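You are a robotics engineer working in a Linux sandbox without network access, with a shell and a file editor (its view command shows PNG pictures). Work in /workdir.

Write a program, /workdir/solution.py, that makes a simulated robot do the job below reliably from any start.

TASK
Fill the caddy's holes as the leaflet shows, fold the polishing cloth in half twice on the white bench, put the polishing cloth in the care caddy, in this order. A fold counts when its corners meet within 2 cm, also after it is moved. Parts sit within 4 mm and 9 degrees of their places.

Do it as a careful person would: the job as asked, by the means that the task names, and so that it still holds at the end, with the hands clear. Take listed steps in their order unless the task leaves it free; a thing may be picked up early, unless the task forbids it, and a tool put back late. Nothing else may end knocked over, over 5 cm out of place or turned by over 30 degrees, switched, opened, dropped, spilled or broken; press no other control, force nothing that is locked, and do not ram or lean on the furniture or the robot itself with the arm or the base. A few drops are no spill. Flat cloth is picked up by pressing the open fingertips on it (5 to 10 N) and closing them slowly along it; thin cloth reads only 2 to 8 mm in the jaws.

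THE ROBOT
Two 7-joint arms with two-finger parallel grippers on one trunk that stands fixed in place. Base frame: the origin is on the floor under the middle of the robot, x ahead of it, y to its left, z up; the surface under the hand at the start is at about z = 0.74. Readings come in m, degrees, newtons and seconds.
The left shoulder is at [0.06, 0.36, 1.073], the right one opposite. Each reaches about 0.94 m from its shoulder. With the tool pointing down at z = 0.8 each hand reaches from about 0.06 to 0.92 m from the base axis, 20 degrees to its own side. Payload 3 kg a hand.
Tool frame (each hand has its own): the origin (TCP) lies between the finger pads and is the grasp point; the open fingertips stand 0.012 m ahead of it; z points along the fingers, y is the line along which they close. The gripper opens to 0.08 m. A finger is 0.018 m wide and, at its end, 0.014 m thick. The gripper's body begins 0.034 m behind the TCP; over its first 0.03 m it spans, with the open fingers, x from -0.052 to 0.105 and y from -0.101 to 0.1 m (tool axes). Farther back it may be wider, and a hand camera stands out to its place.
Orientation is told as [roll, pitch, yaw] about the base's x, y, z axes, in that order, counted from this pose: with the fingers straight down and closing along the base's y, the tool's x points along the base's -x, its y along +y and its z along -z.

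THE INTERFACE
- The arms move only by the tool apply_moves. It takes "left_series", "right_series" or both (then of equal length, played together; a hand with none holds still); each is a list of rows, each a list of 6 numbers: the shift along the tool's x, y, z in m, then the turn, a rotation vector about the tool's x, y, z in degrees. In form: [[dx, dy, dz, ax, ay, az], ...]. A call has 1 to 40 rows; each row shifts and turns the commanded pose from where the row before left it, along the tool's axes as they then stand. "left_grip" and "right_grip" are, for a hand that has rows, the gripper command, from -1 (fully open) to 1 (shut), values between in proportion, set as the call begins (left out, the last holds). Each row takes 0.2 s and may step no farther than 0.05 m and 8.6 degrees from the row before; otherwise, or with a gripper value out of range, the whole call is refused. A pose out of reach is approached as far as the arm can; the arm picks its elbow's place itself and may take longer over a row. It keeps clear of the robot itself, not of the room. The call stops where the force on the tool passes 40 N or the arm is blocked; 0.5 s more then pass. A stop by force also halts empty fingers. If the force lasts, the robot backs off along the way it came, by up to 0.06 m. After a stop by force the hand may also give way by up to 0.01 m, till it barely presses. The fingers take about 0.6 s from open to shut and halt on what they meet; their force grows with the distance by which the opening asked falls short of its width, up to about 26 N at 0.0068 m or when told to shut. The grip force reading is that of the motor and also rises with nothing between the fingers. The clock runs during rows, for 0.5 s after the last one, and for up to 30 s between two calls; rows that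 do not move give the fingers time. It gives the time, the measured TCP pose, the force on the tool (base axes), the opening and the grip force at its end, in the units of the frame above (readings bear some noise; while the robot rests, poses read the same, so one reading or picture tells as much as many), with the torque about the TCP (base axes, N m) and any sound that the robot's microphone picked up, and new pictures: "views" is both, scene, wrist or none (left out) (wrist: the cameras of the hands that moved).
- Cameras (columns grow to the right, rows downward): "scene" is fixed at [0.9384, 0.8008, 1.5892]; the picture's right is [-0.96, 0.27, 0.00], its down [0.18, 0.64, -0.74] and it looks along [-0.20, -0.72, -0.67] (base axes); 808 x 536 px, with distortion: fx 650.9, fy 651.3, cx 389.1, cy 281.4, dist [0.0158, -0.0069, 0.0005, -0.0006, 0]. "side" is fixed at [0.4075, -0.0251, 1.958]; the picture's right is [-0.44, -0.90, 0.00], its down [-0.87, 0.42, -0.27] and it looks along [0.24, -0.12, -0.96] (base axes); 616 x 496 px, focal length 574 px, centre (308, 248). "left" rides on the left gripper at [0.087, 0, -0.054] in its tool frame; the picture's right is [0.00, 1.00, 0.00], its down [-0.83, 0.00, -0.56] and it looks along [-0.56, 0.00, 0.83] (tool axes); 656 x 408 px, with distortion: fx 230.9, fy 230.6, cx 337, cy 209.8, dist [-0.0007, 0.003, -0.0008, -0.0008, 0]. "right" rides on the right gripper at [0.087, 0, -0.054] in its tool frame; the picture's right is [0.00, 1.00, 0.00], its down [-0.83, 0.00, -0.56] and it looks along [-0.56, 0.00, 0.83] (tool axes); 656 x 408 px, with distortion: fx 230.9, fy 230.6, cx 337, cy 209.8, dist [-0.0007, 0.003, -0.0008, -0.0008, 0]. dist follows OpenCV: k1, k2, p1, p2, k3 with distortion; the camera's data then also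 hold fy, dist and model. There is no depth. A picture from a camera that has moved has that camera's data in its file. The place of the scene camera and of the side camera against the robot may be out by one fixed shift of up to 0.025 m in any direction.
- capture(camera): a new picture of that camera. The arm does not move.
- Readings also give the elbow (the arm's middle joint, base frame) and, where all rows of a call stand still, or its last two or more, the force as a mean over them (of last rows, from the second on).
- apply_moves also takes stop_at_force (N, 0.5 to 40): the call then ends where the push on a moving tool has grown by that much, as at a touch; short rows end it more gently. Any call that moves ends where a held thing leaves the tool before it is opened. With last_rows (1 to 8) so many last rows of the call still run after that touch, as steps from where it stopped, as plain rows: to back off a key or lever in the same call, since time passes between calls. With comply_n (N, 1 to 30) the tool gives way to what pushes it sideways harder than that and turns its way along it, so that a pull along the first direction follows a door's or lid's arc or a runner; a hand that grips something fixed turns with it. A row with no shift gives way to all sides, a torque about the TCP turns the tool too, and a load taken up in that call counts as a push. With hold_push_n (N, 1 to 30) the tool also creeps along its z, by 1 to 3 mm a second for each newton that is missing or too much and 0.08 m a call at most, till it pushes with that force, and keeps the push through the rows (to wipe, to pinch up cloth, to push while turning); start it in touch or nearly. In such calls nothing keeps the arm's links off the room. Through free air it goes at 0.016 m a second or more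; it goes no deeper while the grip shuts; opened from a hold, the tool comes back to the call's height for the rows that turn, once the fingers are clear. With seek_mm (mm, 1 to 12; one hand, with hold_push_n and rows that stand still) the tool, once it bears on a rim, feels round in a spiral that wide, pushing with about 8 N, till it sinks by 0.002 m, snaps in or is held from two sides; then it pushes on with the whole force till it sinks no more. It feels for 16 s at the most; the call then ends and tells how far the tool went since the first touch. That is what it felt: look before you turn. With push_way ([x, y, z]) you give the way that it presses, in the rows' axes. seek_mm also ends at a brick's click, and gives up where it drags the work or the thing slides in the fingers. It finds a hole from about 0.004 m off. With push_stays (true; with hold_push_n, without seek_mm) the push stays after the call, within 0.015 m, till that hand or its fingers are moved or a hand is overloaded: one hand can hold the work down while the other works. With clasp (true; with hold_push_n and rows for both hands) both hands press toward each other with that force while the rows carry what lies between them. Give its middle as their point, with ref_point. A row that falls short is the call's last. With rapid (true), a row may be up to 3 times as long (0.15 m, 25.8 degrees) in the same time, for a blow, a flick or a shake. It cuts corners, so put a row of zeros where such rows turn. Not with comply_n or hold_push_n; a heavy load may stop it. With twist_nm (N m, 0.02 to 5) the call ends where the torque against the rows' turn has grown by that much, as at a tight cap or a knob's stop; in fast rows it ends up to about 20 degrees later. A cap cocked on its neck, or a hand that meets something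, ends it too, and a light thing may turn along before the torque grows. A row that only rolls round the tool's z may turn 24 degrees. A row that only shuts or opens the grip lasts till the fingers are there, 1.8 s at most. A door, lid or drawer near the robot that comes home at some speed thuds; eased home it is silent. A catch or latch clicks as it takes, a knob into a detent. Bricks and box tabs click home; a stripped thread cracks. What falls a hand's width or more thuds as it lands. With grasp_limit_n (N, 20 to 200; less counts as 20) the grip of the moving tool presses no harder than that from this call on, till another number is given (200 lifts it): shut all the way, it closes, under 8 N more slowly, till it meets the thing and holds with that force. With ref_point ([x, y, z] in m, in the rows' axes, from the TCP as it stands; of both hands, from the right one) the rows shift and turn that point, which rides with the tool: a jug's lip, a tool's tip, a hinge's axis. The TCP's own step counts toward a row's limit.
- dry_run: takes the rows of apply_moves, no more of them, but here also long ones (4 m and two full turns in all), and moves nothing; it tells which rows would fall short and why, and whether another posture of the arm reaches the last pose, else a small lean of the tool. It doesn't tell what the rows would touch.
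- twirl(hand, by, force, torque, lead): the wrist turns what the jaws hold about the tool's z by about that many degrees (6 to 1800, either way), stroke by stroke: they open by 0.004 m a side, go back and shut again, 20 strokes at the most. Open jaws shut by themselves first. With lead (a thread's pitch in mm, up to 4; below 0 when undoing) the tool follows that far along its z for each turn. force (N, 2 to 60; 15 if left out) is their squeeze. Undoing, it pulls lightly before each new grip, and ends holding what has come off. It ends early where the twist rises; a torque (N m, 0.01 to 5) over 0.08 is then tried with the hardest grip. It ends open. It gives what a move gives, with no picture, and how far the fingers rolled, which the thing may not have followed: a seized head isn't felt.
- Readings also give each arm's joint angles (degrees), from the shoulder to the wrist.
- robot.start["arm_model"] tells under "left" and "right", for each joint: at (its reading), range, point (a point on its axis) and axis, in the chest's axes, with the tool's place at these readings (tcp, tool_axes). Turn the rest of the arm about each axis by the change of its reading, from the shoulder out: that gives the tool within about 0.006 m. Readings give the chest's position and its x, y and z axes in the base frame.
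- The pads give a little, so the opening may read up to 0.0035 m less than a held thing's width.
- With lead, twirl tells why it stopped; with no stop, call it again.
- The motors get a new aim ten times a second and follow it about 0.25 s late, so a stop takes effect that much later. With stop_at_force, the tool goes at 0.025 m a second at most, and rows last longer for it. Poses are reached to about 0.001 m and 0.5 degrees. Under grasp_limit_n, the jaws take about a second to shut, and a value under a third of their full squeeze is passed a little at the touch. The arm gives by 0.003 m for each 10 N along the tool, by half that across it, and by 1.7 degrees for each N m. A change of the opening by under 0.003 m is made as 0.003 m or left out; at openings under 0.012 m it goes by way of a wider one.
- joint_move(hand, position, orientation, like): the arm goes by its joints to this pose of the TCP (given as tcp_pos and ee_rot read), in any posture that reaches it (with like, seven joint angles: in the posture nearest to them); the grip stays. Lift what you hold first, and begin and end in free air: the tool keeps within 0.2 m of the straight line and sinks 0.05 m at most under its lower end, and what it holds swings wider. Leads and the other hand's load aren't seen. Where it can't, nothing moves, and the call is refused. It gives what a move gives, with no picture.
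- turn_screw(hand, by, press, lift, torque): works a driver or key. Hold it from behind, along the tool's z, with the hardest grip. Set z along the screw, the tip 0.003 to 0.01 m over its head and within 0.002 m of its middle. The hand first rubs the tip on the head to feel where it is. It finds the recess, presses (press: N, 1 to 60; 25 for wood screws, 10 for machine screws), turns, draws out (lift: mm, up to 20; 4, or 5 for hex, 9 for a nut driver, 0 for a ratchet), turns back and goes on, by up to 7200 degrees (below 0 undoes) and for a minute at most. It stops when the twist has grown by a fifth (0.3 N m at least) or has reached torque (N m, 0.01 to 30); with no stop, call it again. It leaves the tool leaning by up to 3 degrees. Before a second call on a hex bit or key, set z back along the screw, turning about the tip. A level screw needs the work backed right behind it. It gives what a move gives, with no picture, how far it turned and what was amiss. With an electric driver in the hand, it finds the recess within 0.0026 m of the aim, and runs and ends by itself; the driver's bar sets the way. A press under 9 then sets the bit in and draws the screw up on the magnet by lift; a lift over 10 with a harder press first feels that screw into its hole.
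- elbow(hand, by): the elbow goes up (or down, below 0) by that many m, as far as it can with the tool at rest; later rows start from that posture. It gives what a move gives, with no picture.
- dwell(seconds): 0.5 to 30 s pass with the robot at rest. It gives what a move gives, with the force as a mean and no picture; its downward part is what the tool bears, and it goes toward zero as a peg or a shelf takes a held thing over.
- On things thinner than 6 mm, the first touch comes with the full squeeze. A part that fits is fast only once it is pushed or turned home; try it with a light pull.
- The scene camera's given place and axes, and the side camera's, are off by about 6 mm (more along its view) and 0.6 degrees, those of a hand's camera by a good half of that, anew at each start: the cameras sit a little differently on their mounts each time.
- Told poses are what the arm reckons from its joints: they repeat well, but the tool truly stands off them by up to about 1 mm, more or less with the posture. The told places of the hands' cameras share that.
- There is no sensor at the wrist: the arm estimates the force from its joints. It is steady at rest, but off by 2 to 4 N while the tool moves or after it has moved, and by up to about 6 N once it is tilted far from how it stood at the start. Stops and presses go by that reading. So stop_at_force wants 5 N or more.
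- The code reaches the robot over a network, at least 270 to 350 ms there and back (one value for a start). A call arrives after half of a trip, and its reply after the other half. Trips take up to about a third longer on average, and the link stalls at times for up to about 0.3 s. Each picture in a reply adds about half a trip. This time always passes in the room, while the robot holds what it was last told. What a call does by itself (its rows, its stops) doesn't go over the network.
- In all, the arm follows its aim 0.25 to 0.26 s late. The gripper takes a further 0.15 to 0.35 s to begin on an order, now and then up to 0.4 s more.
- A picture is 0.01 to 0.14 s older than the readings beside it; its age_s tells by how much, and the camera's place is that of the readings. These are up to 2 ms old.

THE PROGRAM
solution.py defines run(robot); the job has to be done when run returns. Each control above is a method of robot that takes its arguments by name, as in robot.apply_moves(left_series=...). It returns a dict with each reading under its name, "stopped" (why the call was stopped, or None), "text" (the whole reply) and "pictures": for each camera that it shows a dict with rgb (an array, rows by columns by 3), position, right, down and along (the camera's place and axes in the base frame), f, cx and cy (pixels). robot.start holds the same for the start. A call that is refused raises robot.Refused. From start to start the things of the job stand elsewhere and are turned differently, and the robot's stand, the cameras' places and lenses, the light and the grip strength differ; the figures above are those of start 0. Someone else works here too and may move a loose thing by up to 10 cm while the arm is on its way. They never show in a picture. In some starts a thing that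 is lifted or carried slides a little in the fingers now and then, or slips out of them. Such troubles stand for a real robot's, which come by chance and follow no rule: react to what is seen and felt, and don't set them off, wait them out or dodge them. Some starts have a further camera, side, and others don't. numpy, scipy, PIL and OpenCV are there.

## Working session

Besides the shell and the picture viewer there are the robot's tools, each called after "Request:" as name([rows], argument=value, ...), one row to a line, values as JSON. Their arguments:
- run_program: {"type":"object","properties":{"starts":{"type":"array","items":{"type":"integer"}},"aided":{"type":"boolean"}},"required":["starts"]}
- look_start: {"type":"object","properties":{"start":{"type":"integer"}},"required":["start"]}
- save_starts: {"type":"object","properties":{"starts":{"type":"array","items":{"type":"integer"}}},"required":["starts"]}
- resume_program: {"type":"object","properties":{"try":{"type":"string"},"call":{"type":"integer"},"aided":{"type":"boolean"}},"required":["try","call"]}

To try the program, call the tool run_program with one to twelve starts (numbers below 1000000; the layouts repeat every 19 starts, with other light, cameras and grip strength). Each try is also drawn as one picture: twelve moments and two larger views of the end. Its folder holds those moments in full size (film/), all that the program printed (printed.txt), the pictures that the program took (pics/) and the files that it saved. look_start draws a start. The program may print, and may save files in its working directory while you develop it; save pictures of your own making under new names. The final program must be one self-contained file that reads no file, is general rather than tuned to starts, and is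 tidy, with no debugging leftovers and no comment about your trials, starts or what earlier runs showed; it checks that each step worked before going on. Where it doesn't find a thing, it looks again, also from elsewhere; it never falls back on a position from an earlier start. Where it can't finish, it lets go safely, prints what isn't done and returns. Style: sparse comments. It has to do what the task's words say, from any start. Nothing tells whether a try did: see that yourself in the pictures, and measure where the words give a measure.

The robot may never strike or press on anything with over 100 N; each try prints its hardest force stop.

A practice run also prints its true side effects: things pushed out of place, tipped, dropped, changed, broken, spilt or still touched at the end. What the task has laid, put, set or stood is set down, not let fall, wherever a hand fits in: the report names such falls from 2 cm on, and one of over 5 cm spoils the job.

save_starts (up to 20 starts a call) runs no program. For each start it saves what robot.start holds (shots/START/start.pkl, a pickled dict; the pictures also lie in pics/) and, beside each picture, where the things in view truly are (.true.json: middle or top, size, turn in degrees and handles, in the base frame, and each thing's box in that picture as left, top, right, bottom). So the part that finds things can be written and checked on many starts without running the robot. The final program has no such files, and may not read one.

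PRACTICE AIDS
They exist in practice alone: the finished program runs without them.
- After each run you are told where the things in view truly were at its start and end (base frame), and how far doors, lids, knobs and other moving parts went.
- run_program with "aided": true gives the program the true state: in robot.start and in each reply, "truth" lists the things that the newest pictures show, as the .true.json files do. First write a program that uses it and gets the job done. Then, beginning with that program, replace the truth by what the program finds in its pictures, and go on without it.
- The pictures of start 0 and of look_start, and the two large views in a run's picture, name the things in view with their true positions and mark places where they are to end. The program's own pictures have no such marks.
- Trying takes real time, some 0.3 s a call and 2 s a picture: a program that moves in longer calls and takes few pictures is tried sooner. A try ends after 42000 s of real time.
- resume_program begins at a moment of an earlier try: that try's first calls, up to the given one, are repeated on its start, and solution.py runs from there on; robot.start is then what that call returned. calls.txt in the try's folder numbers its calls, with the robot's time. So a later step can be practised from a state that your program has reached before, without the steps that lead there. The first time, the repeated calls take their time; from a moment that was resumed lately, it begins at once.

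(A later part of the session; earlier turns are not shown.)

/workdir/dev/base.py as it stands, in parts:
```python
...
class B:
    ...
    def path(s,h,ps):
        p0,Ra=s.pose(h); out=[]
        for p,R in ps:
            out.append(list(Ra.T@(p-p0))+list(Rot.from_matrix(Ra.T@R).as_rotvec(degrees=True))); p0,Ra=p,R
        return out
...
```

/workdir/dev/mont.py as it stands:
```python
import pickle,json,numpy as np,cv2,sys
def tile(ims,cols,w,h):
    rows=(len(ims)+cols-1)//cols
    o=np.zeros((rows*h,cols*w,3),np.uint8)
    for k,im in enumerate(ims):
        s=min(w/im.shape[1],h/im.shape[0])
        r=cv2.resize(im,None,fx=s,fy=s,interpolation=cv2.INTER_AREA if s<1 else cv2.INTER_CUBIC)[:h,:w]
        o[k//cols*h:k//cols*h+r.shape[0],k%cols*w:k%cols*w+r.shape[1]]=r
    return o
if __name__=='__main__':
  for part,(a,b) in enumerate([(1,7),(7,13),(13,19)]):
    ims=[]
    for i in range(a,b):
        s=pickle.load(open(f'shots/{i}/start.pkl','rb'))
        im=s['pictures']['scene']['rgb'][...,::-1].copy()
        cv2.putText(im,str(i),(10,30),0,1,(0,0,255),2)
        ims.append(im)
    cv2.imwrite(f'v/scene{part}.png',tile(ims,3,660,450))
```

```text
truly, at the end (base frame, m): care caddy middle [0.63, -0.242, 0.758], turned -93.0 degrees; polish bottle middle [0.787, -0.046, 0.798], turned -41.0 degrees; oil bottle middle [0.858, -0.123, 0.791], turned -174.0 degrees; yellow wax crayon middle [0.681, 0.02, 0.776], turned -178.0 degrees; touch-up marker middle [0.619, -0.036, 0.794], turned -99.0 degrees; red wax crayon middle [0.511, -0.043, 0.776], turned 3.0 degrees; stencil brush middle [0.702, -0.049, 0.797], turned -99.0 degrees; polishing cloth middle [0.664, 0.253, 0.74], its own corners [[0.541, 0.431, 0.741], [0.487, 0.137, 0.741], [0.784, 0.08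, 0.741], [0.833, 0.378, 0.741]], 100% lying open; white bench top [0.81, 0.035, 0.74], turned -90.0 degrees; care caddy top [0.601, -0.24, 0.746], turned -93.0 degrees; marker holder middle [0.64, -0.04, 0.75], turned -99.0 degrees
 l [0.554, 0.409, 0.9008] [0.1, -0.2, -100.6] F [0.7, -0.8, -1.5] w 0.0296 3.3  8
 r [0.5016, 0.1531, 0.8997] [0.2, 0.0, 79.8] F [-0.2, -1.5, 1.1] w 0.0202 3.3  8
 l [0.5546, 0.4111, 0.7542] [0.2, 0.2, -100.0] F [-1.9, -0.3, -0.8] w 0.0296 5.3  5
 r [0.5029, 0.1528, 0.7552] [-0.2, 0.2, 79.6] F [1.4, -1.8, 0.9] w 0.0202 5.3  5
push l [0.5549, 0.4107, 0.7539] [0.3, 0.3, -99.8] F [-2.2, -0.5, 6.8] w 0.0296 6.9  15
push r [0.5032, 0.1527, 0.7534] [-0.3, 0.1, 79.6] F [1.4, -2.1, 7.6] w 0.0202 6.9  15
shut l [0.555, 0.4106, 0.7541] [0.2, 0.5, -100.1] F [-1.2, -2.4, 7.7] w 0.0 9.5  26
shut r [0.5028, 0.1532, 0.7535] [-0.5, -0.1, 79.6] F [2.2, -1.3, 5.7] w 0.0 9.5  26
# shut [(-288, 1, -1, 0, 0.0), (-296, -2, -1, 0, 0.0)]
drag l [0.465, 0.4272, 0.8305] [-0.2, -0.1, -100.1] F [-0.7, -2.2, -1.6] w 0.0 12.1  15
drag r [0.4196, 0.1689, 0.8313] [0.1, 0.0, 79.6] F [1.1, -0.6, -0.7] w 0.0 12.1  15
Traceback (most recent call last):
  File "solution.py", line 101, in run
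    both(b,'arc',pts,views='wrist'); rep('land')
    ~~~~^^^^^^^^^^^^^^^^^^^^^^^^^^^
  File "solution.py", line 55, in both
    return b.call(tag,**k)
           ~~~~~~^^^^^^^^^
  File "solution.py", line 21, in call
    t=time.time(); r=s.robot.apply_moves(**k); s.r=r; s.see(r); s.log.append(r)
                     ~~~~~~~~~~~~~~~~~~~^^^^^
Refused: row 1 steps farther than a row can; nothing moved

start 39: the program crashed; ended at 20 s after 6 calls; force stops 0; side effects: none; picture: runs/006_start39/film.png
truly, at the start (base frame, m): care caddy middle [0.578, -0.296, 0.758], turned -93.0 degrees; polish bottle middle [0.764, -0.227, 0.798], turned 81.0 degrees; oil bottle middle [0.773, -0.066, 0.791], turned -161.0 degrees; yellow wax crayon middle [0.415, -0.097, 0.776], turned 7.0 degrees; touch-up marker middle [0.584, -0.1, 0.794], turned -78.0 degrees; red wax crayon middle [0.666, -0.023, 0.776], turned 59.0 degrees; stencil brush middle [0.666, -0.082, 0.797], turned -78.0 degrees; polishing cloth middle [0.609, 0.206, 0.74], its own corners [[0.468, 0.377, 0.741], [0.439, 0.076, 0.741], [0.741, 0.042, 0.741], [0.769, 0.342, 0.741]], 100% lying open; white bench top [0.71, -0.015, 0.74], turned -90.0 degrees; care caddy top [0.548, -0.294, 0.746], turned -93.0 degrees; marker holder middle [0.604, -0.096, 0.75], turned -78.0 degrees; care kit leaflet middle [0.934, -0.02, 0.873], turned -94.0 degrees
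truly, at the end (base frame, m): care caddy middle [0.578, -0.296, 0.758], turned -93.0 degrees; polish bottle middle [0.764, -0.227, 0.798], turned 81.0 degrees; oil bottle middle [0.773, -0.066, 0.791], turned -161.0 degrees; yellow wax crayon middle [0.415, -0.097, 0.776], turned 7.0 degrees; touch-up marker middle [0.584, -0.1, 0.794], turned -78.0 degrees; red wax crayon middle [0.666, -0.023, 0.776], turned 59.0 degrees; stencil brush middle [0.666, -0.082, 0.797], turned -78.0 degrees; polishing cloth middle [0.602, 0.206, 0.74], its own corners [[0.467, 0.375, 0.741], [0.433, 0.079, 0.741], [0.732, 0.04, 0.741], [0.764, 0.341, 0.741]], 100% lying open; white bench top [0.71, -0.015, 0.74], turned -90.0 degrees; care caddy top [0.548, -0.294, 0.746], turned -93.0 degrees; marker holder middle [0.604, -0.096, 0.75], turned -78.0 degrees
 l [0.481, 0.3551, 0.9005] [0.0, 0.2, -95.7] F [-0.8, 1.2, 0.3] w 0.03 3.9  11
 r [0.4505, 0.0948, 0.9001] [-0.1, 0.2, 84.4] F [-1.7, 0.8, 0.8] w 0.0198 3.9  11
 l [0.4811, 0.3548, 0.7547] [0.1, -0.2, -95.3] F [-1.1, 0.7, 0.7] w 0.03 6.7  10
 r [0.4507, 0.0953, 0.7549] [0.3, -0.1, 84.4] F [0.5, 0.6, 1.4] w 0.0198 6.7  10
push l [0.4816, 0.3553, 0.7534] [0.5, -0.2, -95.2] F [-1.8, 0.6, 7.5] w 0.0297 8.1  8
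push r [0.4509, 0.0958, 0.7535] [0.1, -0.1, 84.3] F [-0.5, -0.5, 6.0] w 0.0198 8.1  8
shut l [0.4816, 0.3553, 0.7537] [0.1, 0.0, -95.3] F [-0.1, -1.9, 4.4] w 0.0 14.5  56
shut r [0.4512, 0.0958, 0.7535] [-0.1, -0.1, 84.4] F [0.1, 0.7, 7.3] w 0.0 14.5  56
# shut [(-290, 7, -1, 0, 0.0), (-296, -8, -1, 0, 0.0)]
drag l [0.3516, 0.3705, 0.832] [0.0, -0.3, -95.6] F [0.0, 0.6, 0.0] w 0.0 19.2  32
drag r [0.3273, 0.1072, 0.8314] [0.0, 0.0, 84.8] F [0.5, 0.2, 0.6] w 0.0 19.2  32
Traceback (most recent call last):
  File "solution.py", line 101, in run
    both(b,'arc',pts,views='wrist'); rep('land')
    ~~~~^^^^^^^^^^^^^^^^^^^^^^^^^^^
  File "solution.py", line 55, in both
    return b.call(tag,**k)
           ~~~~~~^^^^^^^^^
  File "solution.py", line 21, in call
    t=time.time(); r=s.robot.apply_moves(**k); s.r=r; s.see(r); s.log.append(r)
                     ~~~~~~~~~~~~~~~~~~~^^^^^
Refused: row 1 steps farther than a row can; nothing moved

start 51: the program crashed; ended at 17 s after 6 calls; force stops 0; side effects: care cloth is still touched; picture: runs/006_start51/film.png
truly, at the start (base frame, m): care caddy middle [0.63, -0.242, 0.758], turned -93.0 degrees; polish bottle middle [0.787, -0.046, 0.798], turned -41.0 degrees; oil bottle middle [0.858, -0.123, 0.791], turned -174.0 degrees; yellow wax crayon middle [0.681, 0.02, 0.776], turned -178.0 degrees; touch-up marker middle [0.619, -0.036, 0.794], turned -99.0 degrees; red wax crayon middle [0.511, -0.043, 0.776], turned 3.0 degrees; stencil brush middle [0.702, -0.049, 0.797], turned -99.0 degrees; polishing cloth middle [0.669, 0.25, 0.74], its own corners [[0.543, 0.432, 0.741], [0.489, 0.135, 0.741], [0.787, 0.075, 0.741], [0.84, 0.372, 0.741]], 100% lying open; white bench top [0.81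, 0.035, 0.74], turned -90.0 degrees; care caddy top [0.601, -0.24, 0.746], turned -93.0 degrees; marker holder middle [0.64, -0.04, 0.75], turned -99.0 degrees
truly, at the end (base frame, m): care caddy middle [0.63, -0.242, 0.758], turned -93.0 degrees; polish bottle middle [0.787, -0.046, 0.798], turned -41.0 degrees; oil bottle middle [0.858, -0.123, 0.791], turned -174.0 degrees; yellow wax crayon middle [0.681, 0.02, 0.776], turned -178.0 degrees; touch-up marker middle [0.619, -0.036, 0.794], turned -99.0 degrees; red wax crayon middle [0.511, -0.043, 0.776], turned 3.0 degrees; stencil brush middle [0.702, -0.049, 0.797], turned -99.0 degrees; polishing cloth middle [0.58, 0.315, 0.752], its own corners [[0.468, 0.443, 0.825], [0.436, 0.183, 0.721], [0.731, 0.171, 0.741], [0.7, 0.471, 0.741]], 91% lying open; white bench top [0.81, 0.035, 0.74], turned -90.0 degrees; care caddy top [0.601, -0.24, 0.746], turned -93.0 degrees; marker holder middle [0.64, -0.04, 0.75], turned -99.0 degrees
 l [0.5535, 0.4097, 0.8997] [-0.2, -0.1, -100.0] F [0.1, -1.2, -1.4] w 0.0302 3.7  11
 r [0.5021, 0.1536, 0.8991] [0.0, 0.1, 79.8] F [0.1, 0.0, -0.3] w 0.02 3.7  11
 l [0.5547, 0.4089, 0.7547] [0.3, 0.2, -100.6] F [0.1, 0.0, -0.4] w 0.0302 5.7  5
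 r [0.503, 0.1523, 0.755] [-0.1, 0.1, 79.7] F [0.2, 1.6, -0.6] w 0.02 5.7  5
push l [0.5556, 0.4091, 0.7534] [0.5, 0.3, -100.6] F [-1.8, -0.1, 8.0] w 0.0302 7.2  9
push r [0.5029, 0.1526, 0.7528] [-0.2, 0.0, 79.7] F [-1.5, 1.3, 7.7] w 0.02 7.2  9
shut l [0.5564, 0.4091, 0.7536] [0.3, 0.1, -100.6] F [-0.3, -1.4, 7.5] w 0.0029 13.7  54
shut r [0.5031, 0.1531, 0.7528] [0.0, -0.1, 79.7] F [0.5, 1.0, 6.7] w 0.0012 13.7  54
# shut [(-266, -7, 7, 0, 0.0029), (-291, 3, -1, 0, 0.0012)]
drag l [0.4645, 0.4265, 0.83] [-0.2, 0.2, -100.1] F [-0.4, -0.9, 0.1] w 0.0017 16.3  24
drag r [0.4197, 0.1685, 0.8285] [0.1, 0.0, 79.7] F [1.1, 1.6, -0.7] w 0.0009 16.3  24
Traceback (most recent call last):
  File "solution.py", line 101, in run
    both(b,'arc',pts,views='wrist'); rep('land')
    ~~~~^^^^^^^^^^^^^^^^^^^^^^^^^^^
  File "solution.py", line 55, in both
    return b.call(tag,**k)
           ~~~~~~^^^^^^^^^
  File "solution.py", line 21, in call
    t=time.time(); r=s.robot.apply_moves(**k); s.r=r; s.see(r); s.log.append(r)
                     ~~~~~~~~~~~~~~~~~~~^^^^^
Refused: row 1 steps farther than a row can; nothing moved

start 58: the program crashed; ended at 18 s after 7 calls; force stops 0; side effects: care cloth is still touched; picture: runs/006_start58/film.png
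truly, at the start (base frame, m): care caddy middle [0.578, -0.296, 0.758], turned -93.0 degrees; polish bottle middle [0.764, -0.227, 0.798], turned 81.0 degrees; oil bottle middle [0.773, -0.066, 0.791], turned -161.0 degrees; yellow wax crayon middle [0.415, -0.097, 0.776], turned 7.0 degrees; touch-up marker middle [0.584, -0.1, 0.794], turned -78.0 degrees; red wax crayon middle [0.666, -0.023, 0.776], turned 59.0 degrees; stencil brush middle [0.666, -0.082, 0.797], turned -78.0 degrees; polishing cloth middle [0.609, 0.206, 0.74], its own corners [[0.468, 0.377, 0.741], [0.439, 0.076, 0.741], [0.741, 0.042, 0.741], [0.769, 0.342, 0.741]], 100% lying open; white bench top [0.71, -0.015, 0.74], turned -90.0 degrees; care caddy top [0.548, -0.294, 0.746], turned -93.0 degrees; marker holder middle [0.604, -0.096, 0.75], turned -78.0 degrees
truly, at the end (base frame, m): care caddy middle [0.578, -0.296, 0.758], turned -93.0 degrees; polish bottle middle [0.764, -0.227, 0.798], turned 81.0 degrees; oil bottle middle [0.773, -0.066, 0.791], turned -161.0 degrees; yellow wax crayon middle [0.415, -0.097, 0.776], turned 7.0 degrees; touch-up marker middle [0.584, -0.1, 0.794], turned -78.0 degrees; red wax crayon middle [0.666, -0.023, 0.776], turned 59.0 degrees; stencil brush middle [0.666, -0.082, 0.797], turned -78.0 degrees; polishing cloth middle [0.469, 0.099, 0.752], its own corners [[0.367, 0.101, 0.746], [0.465, 0.084, 0.796], [0.354, 0.096, 0.74], [0.56, 0.119, 0.741]], 33% lying open; white bench top [0.71, -0.015, 0.74], turned -90.0 degrees; care caddy top [0.548, -0.294, 0.746], turned -93.0 degrees; marker holder middle [0.604, -0.096, 0.75], turned -78.0 degrees; leg foot middle [0.75, 0.62, 0.773], turned -90.0 degrees; foot holder middle [0.795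, 0.665, 0.751], turned -90.0 degrees; leg foot middle [0.84, 0.62, 0.773], turned -90.0 degrees
 l [0.4812, 0.3555, 0.9001] [0.1, 0.0, -95.4] F [1.3, 0.2, 0.5] w 0.0301 3.3  9
 r [0.4534, 0.0946, 0.8999] [-0.2, 0.1, 84.4] F [-0.8, -0.1, -0.1] w 0.0253 3.3  9
 l [0.4796, 0.3559, 0.7542] [0.0, 0.0, -95.7] F [0.3, -1.9, 2.8] w 0.0301 5.4  6
 r [0.4526, 0.0947, 0.7552] [0.2, 0.0, 84.7] F [0.2, 0.8, 0.8] w 0.0253 5.4  6
push l [0.4807, 0.3552, 0.7534] [0.2, 0.0, -95.7] F [-0.9, -1.5, 7.4] w 0.03 6.8  11
push r [0.4533, 0.0949, 0.7538] [-0.1, -0.2, 84.6] F [-0.5, 0.6, 8.5] w 0.0251 6.8  11
shut l [0.4806, 0.3548, 0.7536] [-0.2, 0.2, -95.8] F [-0.3, -1.8, 6.2] w 0.0 9.9  29
shut r [0.4538, 0.0964, 0.7562] [-0.2, -0.3, 84.6] F [1.0, 3.8, 6.1] w 0.002 9.9  29
# shut [(-298, 30, -1, 0, 0.0), (-244, -42, -1, 0, 0.002)]
up l [0.4214, 0.3634, 1.0409] [0.0, -0.2, -95.3] F [-1.4, -0.8, 0.5] w 0.0 13.2  30
up r [0.3989, 0.0999, 1.0393] [0.1, 0.2, 84.5] F [-0.6, 0.8, -0.3] w 0.0019 13.2  30
[[367, 92, 756], [397, 90, 1023], [303, 69, 768], [560, 119, 741]]  d01 269 d12 273 d23 263 d30 195 d02 69 d13 327
lay l [0.4922, 0.3534, 0.8138] [0.1, -0.2, -95.2] F [0.6, 1.3, 2.3] w 0.0 17.4  37
lay r [0.4662, 0.0941, 0.8121] [0.1, 0.0, 84.5] F [0.8, 0.0, 2.2] w 0.0019 17.4  37
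[[367, 101, 746], [465, 84, 796], [354, 96, 740], [560, 119, 741]]  d01 111 d12 125 d23 207 d30 194 d02 15 d13 115
Traceback (most recent call last):
  File "solution.py", line 89, in run
    both(b,'land',{h:[(np.r_[(E[h]+d*u)[:2],0.753+z],R[h]) for u,z in way] for h in H},views='wrist'); rep('land')
    ~~~~^^^^^^^^^^^^^^^^^^^^^^^^^^^^^^^^^^^^^^^^^^^^^^^^^^^^^^^^^^^^^^^^^^^^^^^^^^^^^^^^^^^^^^^^^^^^^
  File "solution.py", line 55, in both
    return b.call(tag,**k)
           ~~~~~~^^^^^^^^^
  File "solution.py", line 21, in call
    t=time.time(); r=s.robot.apply_moves(**k); s.r=r; s.see(r); s.log.append(r)
                     ~~~~~~~~~~~~~~~~~~~^^^^^
Refused: row 1 steps farther than a row can; nothing moved

start 70: the program crashed; ended at 22 s after 7 calls; force stops 0; side effects: care cloth is still touched; picture: runs/006_start70/film.png
truly, at the start (base frame, m): care caddy middle [0.63, -0.242, 0.758], turned -93.0 degrees; polish bottle middle [0.787, -0.046, 0.798], turned -41.0 degrees; oil bottle middle [0.858, -0.123, 0.791], turned -174.0 degrees; yellow wax crayon middle [0.681, 0.02, 0.776], turned -178.0 degrees; touch-up marker middle [0.619, -0.036, 0.794], turned -99.0 degrees; red wax crayon middle [0.511, -0.042, 0.776], turned 3.0 degrees; stencil brush middle [0.702, -0.049, 0.797], turned -99.0 degrees; polishing cloth middle [0.669, 0.25, 0.74], its own corners [[0.543, 0.432, 0.741], [0.489, 0.135, 0.741], [0.787, 0.075, 0.741], [0.84, 0.372, 0.741]], 100% lying open; white bench top [0.81, 0.035, 0.74], turned -90.0 degrees; care caddy top [0.601, -0.24, 0.746], turned -93.0 degrees; marker holder middle [0.64, -0.039, 0.75], turned -99.0 degrees
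truly, at the end (base frame, m): care caddy middle [0.63, -0.242, 0.758], turned -93.0 degrees; polish bottle middle [0.787, -0.046, 0.798], turned -41.0 degrees; oil bottle middle [0.858, -0.123, 0.791], turned -174.0 degrees; yellow wax crayon middle [0.681, 0.02, 0.776], turned -178.0 degrees; touch-up marker middle [0.619, -0.036, 0.794], turned -99.0 degrees; red wax crayon middle [0.511, -0.042, 0.776], turned 3.0 degrees; stencil brush middle [0.702, -0.049, 0.797], turned -99.0 degrees; polishing cloth middle [0.617, 0.354, 0.757], its own corners [[0.606, 0.419, 0.801], [0.558, 0.422, 0.758], [0.631, 0.253, 0.741], [0.528, 0.348, 0.76]], 24% lying open; white bench top [0.81, 0.035, 0.74], turned -90.0 degrees; care caddy top [0.601, -0.24, 0.746], turned -93.0 degrees; marker holder middle [0.64, -0.039, 0.75], turned -99.0 degrees; leg foot middle [0.85, 0.67, 0.773], turned -90.0 degrees; leg foot middle [0.94, 0.67, 0.773], turned -90.0 degrees; foot holder middle [0.895, 0.715, 0.751], turned -90.0 degrees; leg foot middle [0.85, 0.76, 0.773], turned -90.0 degrees
 l [0.5536, 0.4092, 0.9003] [0.0, -0.1, -100.7] F [0.1, -0.4, 0.1] w 0.0299 3.5  8
 r [0.5043, 0.1524, 0.8995] [-0.1, 0.1, 80.0] F [0.8, -1.0, 1.2] w 0.0254 3.5  8
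 l [0.555, 0.4098, 0.7545] [-0.1, -0.1, -100.1] F [1.1, 0.6, -0.3] w 0.0299 5.5  6
 r [0.5046, 0.1529, 0.7553] [0.0, 0.0, 79.4] F [0.6, -0.6, 0.2] w 0.0254 5.5  6
push l [0.5553, 0.41, 0.7533] [0.2, 0.0, -100.1] F [1.8, -0.2, 6.7] w 0.0299 7.0  15
push r [0.5056, 0.1529, 0.7533] [-0.2, -0.1, 79.4] F [0.2, -0.6, 7.3] w 0.0254 7.0  15
shut l [0.5558, 0.4095, 0.7533] [0.4, 0.2, -100.1] F [1.0, 1.1, 6.9] w 0.0025 13.6  59
shut r [0.5057, 0.1534, 0.7534] [0.0, -0.3, 79.4] F [-0.2, -0.1, 7.5] w 0.0 13.6  59
# shut [(-264, -1, 1, 0, 0.0025), (-282, -2, -1, 0, 0.0)]
up l [0.5335, 0.4133, 1.0395] [-0.5, -0.1, -100.1] F [-0.1, -0.6, 0.6] w 0.0022 16.8  33
up r [0.4875, 0.1558, 1.0399] [0.1, 0.2, 79.9] F [0.9, 0.0, -0.4] w 0.0 16.8  33
[[537, 432, 1028], [550, 431, 787], [628, 249, 741], [492, 409, 772]]  d01 241 d12 203 d23 212 d30 261 d02 352 d13 64
lay l [0.6023, 0.3999, 0.8139] [0.1, -0.1, -100.1] F [3.2, 0.5, -1.2] w 0.0022 21.1  41
lay r [0.5556, 0.1409, 0.8132] [-0.1, 0.2, 79.3] F [0.4, -0.2, 1.8] w 0.0 21.1  41
[[606, 419, 802], [558, 422, 758], [631, 253, 741], [528, 348, 760]]  d01 65 d12 185 d23 141 d30 114 d02 179 d13 80
Traceback (most recent call last):
  File "solution.py", line 89, in run
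    both(b,'land',{h:[(np.r_[(E[h]+d*u)[:2],0.753+z],R[h]) for u,z in way] for h in H},views='wrist'); rep('land')
    ~~~~^^^^^^^^^^^^^^^^^^^^^^^^^^^^^^^^^^^^^^^^^^^^^^^^^^^^^^^^^^^^^^^^^^^^^^^^^^^^^^^^^^^^^^^^^^^^^
  File "solution.py", line 55, in both
    return b.call(tag,**k)
           ~~~~~~^^^^^^^^^
  File "solution.py", line 21, in call
    t=time.time(); r=s.robot.apply_moves(**k); s.r=r; s.see(r); s.log.append(r)
                     ~~~~~~~~~~~~~~~~~~~^^^^^
Refused: row 1 steps farther than a row can; nothing moved

start 77: the program crashed; ended at 16 s after 6 calls; force stops 0; side effects: care cloth is still touched; picture: runs/006_start77/film.png
truly, at the start (base frame, m): care caddy middle [0.578, -0.296, 0.758], turned -93.0 degrees; polish bottle middle [0.764, -0.227, 0.798], turned 81.0 degrees; oil bottle middle [0.773, -0.066, 0.791], turned -161.0 degrees; yellow wax crayon middle [0.415, -0.097, 0.776], turned 7.0 degrees; touch-up marker middle [0.584, -0.1, 0.794], turned -78.0 degrees; red wax crayon middle [0.666, -0.023, 0.776], turned 59.0 degrees; stencil brush middle [0.666, -0.082, 0.797], turned -78.0 degrees; polishing cloth middle [0.609, 0.206, 0.74], its own corners [[0.468, 0.377, 0.741], [0.439, 0.076, 0.741], [0.741, 0.042, 0.741], [0.769, 0.342, 0.741]], 100% lying open; white bench top [0.71, -0.015, 0.74], turned -90.0 degrees; care caddy top [0.548, -0.294, 0.746], turned -93.0 degrees; marker holder middle [0.604, -0.096, 0.75], turned -78.0 degrees; care kit leaflet middle [0.934, -0.02, 0.873], turned -94.0 degrees
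truly, at the end (base frame, m): care caddy middle [0.578, -0.296, 0.758], turned -93.0 degrees; polish bottle middle [0.764, -0.227, 0.798], turned 81.0 degrees; oil bottle middle [0.773, -0.066, 0.791], turned -161.0 degrees; yellow wax crayon middle [0.415, -0.097, 0.776], turned 7.0 degrees; touch-up marker middle [0.584, -0.1, 0.794], turned -78.0 degrees; red wax crayon middle [0.666, -0.023, 0.776], turned 59.0 degrees; stencil brush middle [0.666, -0.082, 0.797], turned -78.0 degrees; polishing cloth middle [0.477, 0.266, 0.752], its own corners [[0.352, 0.385, 0.818], [0.356, 0.125, 0.739], [0.647, 0.147, 0.741], [0.574, 0.441, 0.741]], 88% lying open; white bench top [0.71, -0.015, 0.74], turned -90.0 degrees; care caddy top [0.548, -0.294, 0.746], turned -93.0 degrees; marker holder middle [0.604, -0.096, 0.75], turned -78.0 degrees
 l [0.486, 0.3544, 0.9] [0.2, -0.2, -95.6] F [0.0, -0.8, -0.2] w 0.04 3.9  8
 r [0.4536, 0.0938, 0.8999] [-0.2, -0.1, 84.6] F [-1.1, -0.9, 1.4] w 0.0247 3.9  8
 l [0.4857, 0.3557, 0.7549] [-0.1, 0.2, -95.5] F [-0.3, -1.0, 1.3] w 0.04 6.8  9
 r [0.4522, 0.0947, 0.7553] [-0.1, 0.1, 84.6] F [-2.3, -3.9, 2.2] w 0.0247 6.8  9
push l [0.4858, 0.3555, 0.7536] [0.1, 0.2, -95.5] F [-2.0, -0.4, 4.4] w 0.0396 8.2  8
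push r [0.4523, 0.0957, 0.7536] [-0.2, 0.0, 84.6] F [-2.7, -1.5, 6.3] w 0.0247 8.2  8
shut l [0.4867, 0.3554, 0.7535] [-0.1, 0.2, -95.6] F [-1.5, -2.1, 7.0] w 0.0021 10.4  20
shut r [0.4528, 0.0961, 0.7537] [0.1, -0.1, 84.6] F [-1.0, -0.5, 7.1] w 0.0 10.4  20
# shut [(-264, 9, -1, 0, 0.0021), (-274, -17, -1, 0, 0.0)]
drag l [0.3507, 0.3695, 0.8305] [-0.1, 0.1, -95.4] F [1.6, -0.7, 0.4] w 0.0021 14.9  42
drag r [0.3275, 0.1089, 0.8313] [0.0, 0.4, 84.5] F [-1.1, -2.7, 1.7] w 0.0 14.9  42
Traceback (most recent call last):
  File "solution.py", line 101, in run
    both(b,'arc',pts,views='wrist'); rep('land')
    ~~~~^^^^^^^^^^^^^^^^^^^^^^^^^^^
  File "solution.py", line 55, in both
    return b.call(tag,**k)
           ~~~~~~^^^^^^^^^
  File "solution.py", line 21, in call
    t=time.time(); r=s.robot.apply_moves(**k); s.r=r; s.see(r); s.log.append(r)
                     ~~~~~~~~~~~~~~~~~~~^^^^^
Refused: row 1 steps farther than a row can; nothing moved

start 89: the program crashed; ended at 13 s after 6 calls; force stops 0; side effects: care cloth is still touched; picture: runs/006_start89/film.png
truly, at the start (base frame, m): care caddy middle [0.63, -0.242, 0.758], turned -93.0 degrees; polish bottle middle [0.787, -0.046, 0.798], turned -41.0 degrees; oil bottle middle [0.858, -0.123, 0.791], turned -174.0 degrees; yellow wax crayon middle [0.681, 0.02, 0.776], turned -178.0 degrees; touch-up marker middle [0.619, -0.036, 0.794], turned -99.0 degrees; red wax crayon middle [0.511, -0.043, 0.776], turned 3.0 degrees; stencil brush middle [0.702, -0.049, 0.797], turned -99.0 degrees; polishing cloth middle [0.669, 0.25, 0.74], its own corners [[0.543, 0.432, 0.741], [0.489, 0.135, 0.741], [0.787, 0.075, 0.741], [0.84, 0.372, 0.741]], 100% lying open; white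 bench top [0.81, 0.035, 0.74], turned -90.0 degrees; care caddy top [0.601, -0.24, 0.746], turned -93.0 degrees; marker holder middle [0.64, -0.04, 0.75], turned -99.0 degrees
truly, at the end (base frame, m): care caddy middle [0.63, -0.242, 0.758], turned -93.0 degrees; polish bottle middle [0.787, -0.046, 0.798], turned -41.0 degrees; oil bottle middle [0.858, -0.123, 0.791], turned -174.0 degrees; yellow wax crayon middle [0.681, 0.02, 0.776], turned -178.0 degrees; touch-up marker middle [0.619, -0.036, 0.794], turned -99.0 degrees; red wax crayon middle [0.511, -0.043, 0.776], turned 3.0 degrees; stencil brush middle [0.702, -0.049, 0.797], turned -99.0 degrees; polishing cloth middle [0.544, 0.278, 0.762], its own corners [[0.467, 0.445, 0.818], [0.415, 0.158, 0.816], [0.659, 0.109, 0.741], [0.701, 0.409, 0.741]], 86% lying open; white bench top [0.81, 0.035, 0.74], turned -90.0 degrees; care caddy top [0.601, -0.24, 0.746], turned -93.0 degrees; marker holder middle [0.64, -0.04, 0.75], turned -99.0 degrees
 l [0.5596, 0.4084, 0.9001] [-0.2, -0.1, -100.6] F [0.1, -0.5, 0.0] w 0.04 3.4  8
 r [0.5048, 0.1525, 0.8995] [-0.3, 0.0, 80.0] F [-1.7, 1.0, 1.4] w 0.0252 3.4  8
 l [0.5585, 0.4089, 0.7541] [0.2, 0.3, -100.0] F [-0.4, 0.0, 1.0] w 0.04 5.6  7
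 r [0.5042, 0.1521, 0.7545] [0.1, 0.1, 79.4] F [0.7, -1.1, 0.5] w 0.0252 5.6  7
push l [0.5591, 0.4089, 0.753] [0.5, 0.3, -100.0] F [-1.8, -0.4, 6.2] w 0.0398 7.0  12
push r [0.5045, 0.1529, 0.7537] [-0.1, 0.0, 79.3] F [1.0, -1.5, 6.1] w 0.0249 7.0  12
shut l [0.5601, 0.4084, 0.7533] [0.5, 0.1, -100.1] F [-0.8, -1.1, 7.1] w 0.002 9.4  25
shut r [0.505, 0.1538, 0.7536] [0.2, -0.3, 79.3] F [-0.2, -0.2, 8.0] w 0.0056 9.4  25
# shut [(-267, 24, 0, 0, 0.002), (-244, -28, 0, 0, 0.0056)]
drag l [0.4642, 0.4262, 0.8299] [-0.5, -0.1, -100.3] F [0.5, -4.4, -0.6] w 0.002 12.1  25
drag r [0.4185, 0.1689, 0.8299] [0.3, 0.1, 79.8] F [1.4, 4.1, 1.0] w 0.0017 12.1  25
Traceback (most recent call last):
  File "solution.py", line 101, in run
    both(b,'arc',pts,views='wrist'); rep('land')
    ~~~~^^^^^^^^^^^^^^^^^^^^^^^^^^^
  File "solution.py", line 55, in both
    return b.call(tag,**k)
           ~~~~~~^^^^^^^^^
  File "solution.py", line 21, in call
    t=time.time(); r=s.robot.apply_moves(**k); s.r=r; s.see(r); s.log.append(r)
                     ~~~~~~~~~~~~~~~~~~~^^^^^
Refused: row 1 steps farther than a row can; nothing moved

start 96: the program crashed; ended at 15 s after 6 calls; force stops 0; side effects: none; picture: runs/006_start96/film.png
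truly, at the start (base frame, m): care caddy middle [0.578, -0.295, 0.758], turned -93.0 degrees; polish bottle middle [0.764, -0.227, 0.798], turned 81.0 degrees; oil bottle middle [0.773, -0.065, 0.791], turned -161.0 degrees; yellow wax crayon middle [0.415, -0.097, 0.776], turned 7.0 degrees; touch-up marker middle [0.584, -0.1, 0.794], turned -78.0 degrees; red wax crayon middle [0.666, -0.023, 0.776], turned 59.0 degrees; stencil brush middle [0.666, -0.082, 0.797], turned -78.0 degrees; polishing cloth middle [0.609, 0.206, 0.74], its own corners [[0.468, 0.377, 0.741], [0.439, 0.077, 0.741], [0.741, 0.042, 0.741], [0.769, 0.342, 0.741]], 100% lying open; white bench top [0.71, -0.015, 0.74], turned -90.0 degrees; care caddy top [0.548, -0.294, 0.746], turned -93.0 degrees; marker holder middle [0.604, -0.096, 0.75], turned -78.0 degrees; care kit leaflet middle [0.934, -0.019, 0.873], turned -94.0 degrees
truly, at the end (base frame, m): care caddy middle [0.578, -0.295, 0.758], turned -93.0 degrees; polish bottle middle [0.764, -0.227, 0.798], turned 81.0 degrees; oil bottle middle [0.773, -0.065, 0.791], turned -161.0 degrees; yellow wax crayon middle [0.415, -0.097, 0.776], turned 7.0 degrees; touch-up marker middle [0.584, -0.1, 0.794], turned -78.0 degrees; red wax crayon middle [0.666, -0.023, 0.776], turned 59.0 degrees; stencil brush middle [0.666, -0.082, 0.797], turned -78.0 degrees; polishing cloth middle [0.603, 0.207, 0.74], its own corners [[0.464, 0.378, 0.741], [0.434, 0.078, 0.741], [0.735, 0.042, 0.741], [0.764, 0.343, 0.741]], 100% lying open; white bench top [0.71, -0.015, 0.74], turned -90.0 degrees; care caddy top [0.548, -0.294, 0.746], turned -93.0 degrees; marker holder middle [0.604, -0.096, 0.75], turned -78.0 degrees
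 l [0.4781, 0.356, 0.8997] [-0.1, -0.2, -95.4] F [0.0, -0.8, 0.2] w 0.0251 3.4  10
 r [0.449, 0.0957, 0.9] [-0.2, 0.1, 84.5] F [1.1, 0.7, -0.6] w 0.0163 3.4  10
 l [0.4794, 0.3557, 0.7553] [0.3, 0.0, -95.9] F [-1.5, -0.8, -0.2] w 0.0251 5.4  5
 r [0.4476, 0.097, 0.7547] [0.2, -0.2, 84.5] F [-0.9, -0.6, 2.0] w 0.0163 5.4  5
push l [0.4793, 0.3557, 0.7534] [0.5, 0.1, -95.8] F [-1.0, 1.5, 5.8] w 0.0248 6.8  10
push r [0.4486, 0.0972, 0.7539] [0.0, -0.3, 84.4] F [-1.5, 0.1, 7.3] w 0.0161 6.8  10
shut l [0.4796, 0.3558, 0.7536] [0.6, 0.2, -96.0] F [-2.3, 2.3, 9.4] w 0.0 9.3  21
shut r [0.4487, 0.0971, 0.7539] [-0.1, -0.4, 84.4] F [-0.3, 0.9, 7.0] w 0.0 9.3  21
# shut [(-294, 5, -1, 0, 0.0), (-297, -6, -1, 0, 0.0)]
drag l [0.3515, 0.3699, 0.8313] [-0.3, -0.1, -95.1] F [0.2, -0.9, -2.0] w 0.0 13.9  32
drag r [0.3276, 0.1099, 0.8313] [0.0, 0.3, 84.3] F [2.6, -0.9, -0.3] w 0.0 13.9  32
Traceback (most recent call last):
  File "solution.py", line 101, in run
    both(b,'arc',pts,views='wrist'); rep('land')
    ~~~~^^^^^^^^^^^^^^^^^^^^^^^^^^^
  File "solution.py", line 55, in both
    return b.call(tag,**k)
           ~~~~~~^^^^^^^^^
  File "solution.py", line 21, in call
    t=time.time(); r=s.robot.apply_moves(**k); s.r=r; s.see(r); s.log.append(r)
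                     ~~~~~~~~~~~~~~~~~~~^^^^^
Refused: row 1 steps farther than a row can; nothing moved

start 108: the program crashed; ended at 13 s after 6 calls; force stops 0; side effects: none; picture: runs/006_start108/film.png
truly, at the start (base frame, m): care caddy middle [0.63, -0.242, 0.758], turned -93.0 degrees; polish bottle middle [0.787, -0.046, 0.798], turned -41.0 degrees; oil bottle middle [0.858, -0.123, 0.791], turned -174.0 degrees; yellow wax crayon middle [0.681, 0.02, 0.776], turned -178.0 degrees; touch-up marker middle [0.619, -0.036, 0.794], turned -99.0 degrees; red wax crayon middle [0.511, -0.043, 0.776], turned 3.0 degrees; stencil brush middle [0.702, -0.049, 0.797], turned -99.0 degrees; polishing cloth middle [0.669, 0.25, 0.74], its own corners [[0.543, 0.432, 0.741], [0.489, 0.135, 0.741], [0.787, 0.075, 0.741], [0.84, 0.372, 0.741]], 100% lying open; white bench top [0.81, 0.035, 0.74], turned -90.0 degrees; care caddy top [0.601, -0.24, 0.746], turned -93.0 degrees; marker holder middle [0.64, -0.04, 0.75], turned -99.0 degrees
truly, at the end (base frame, m): care caddy middle [0.63, -0.242, 0.758], turned -93.0 degrees; polish bottle middle [0.787, -0.046, 0.798], turned -41.0 degrees; oil bottle middle [0.858, -0.123, 0.791], turned -174.0 degrees; yellow wax crayon middle [0.681, 0.02, 0.776], turned -178.0 degrees; touch-up marker middle [0.619, -0.036, 0.794], turned -99.0 degrees; red wax crayon middle [0.511, -0.043, 0.776], turned 3.0 degrees; stencil brush middle [0.702, -0.049, 0.797], turned -99.0 degrees; polishing cloth middle [0.664, 0.253, 0.74], its own corners [[0.539, 0.433, 0.741], [0.486, 0.137, 0.741], [0.784, 0.079, 0.741], [0.835, 0.377, 0.741]], 100% lying open; white bench top [0.81, 0.035, 0.74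], turned -90.0 degrees; care caddy top [0.601, -0.24, 0.746], turned -93.0 degrees; marker holder middle [0.64, -0.04, 0.75], turned -99.0 degrees
 l [0.5516, 0.4101, 0.8998] [0.2, -0.1, -100.3] F [-1.1, 1.1, 0.0] w 0.0246 3.6  9
 r [0.4999, 0.1534, 0.8995] [0.1, 0.0, 79.9] F [-0.8, 1.9, -0.5] w 0.0162 3.6  9
 l [0.5515, 0.4101, 0.7547] [-0.4, 0.1, -100.3] F [-1.8, 0.7, 0.3] w 0.0246 5.7  7
 r [0.5015, 0.1536, 0.7549] [0.2, 0.0, 79.8] F [0.3, -0.8, -0.3] w 0.0162 5.7  7
push l [0.5519, 0.4102, 0.7542] [0.1, 0.2, -100.3] F [-3.6, 0.2, 8.0] w 0.0244 7.4  18
push r [0.5016, 0.1536, 0.7534] [-0.2, -0.2, 79.7] F [0.9, -0.9, 7.3] w 0.0162 7.4  18
shut l [0.5519, 0.4102, 0.7542] [0.2, 0.2, -100.2] F [-1.7, 1.1, 7.1] w 0.0 9.6  19
shut r [0.5017, 0.1537, 0.7534] [-0.1, -0.1, 79.6] F [0.3, -1.0, 7.3] w 0.0 9.6  19
# shut [(-296, 2, -1, 0, 0.0), (-298, -3, -1, 0, 0.0)]
drag l [0.4658, 0.4273, 0.8322] [-0.4, 0.0, -100.2] F [-0.1, 0.2, -0.2] w 0.0 12.2  14
drag r [0.4192, 0.1689, 0.8299] [0.0, 0.0, 79.7] F [0.9, -0.3, 0.4] w 0.0 12.2  14
Traceback (most recent call last):
  File "solution.py", line 101, in run
    both(b,'arc',pts,views='wrist'); rep('land')
    ~~~~^^^^^^^^^^^^^^^^^^^^^^^^^^^
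  File "solution.py", line 55, in both
    return b.call(tag,**k)
           ~~~~~~^^^^^^^^^
  File "solution.py", line 21, in call
    t=time.time(); r=s.robot.apply_moves(**k); s.r=r; s.see(r); s.log.append(r)
                     ~~~~~~~~~~~~~~~~~~~^^^^^
Refused: row 1 steps farther than a row can; nothing moved
```

```bash
cd /workdir
python3 - <<'E'
import cv2,glob,sys
sys.path.insert(0,'dev')
from mont import tile
ims=[]
for s in [1,13,20,32,39,51,58,70,77,89]:
    for h in ['left','right']:
        f=sorted(glob.glob(f'runs/006_start{s}/pics/*_{h}.png'))[1]
        im=cv2.imread(f)[190:408,200:480].copy(); cv2.putText(im,f'{s}{h[0]}',(5,18),0,0.6,(0,255,255),2); ims.append(im)
cv2.imwrite('v/a.png',tile(ims,6,300,234))
E
```

```text
(no output)
```

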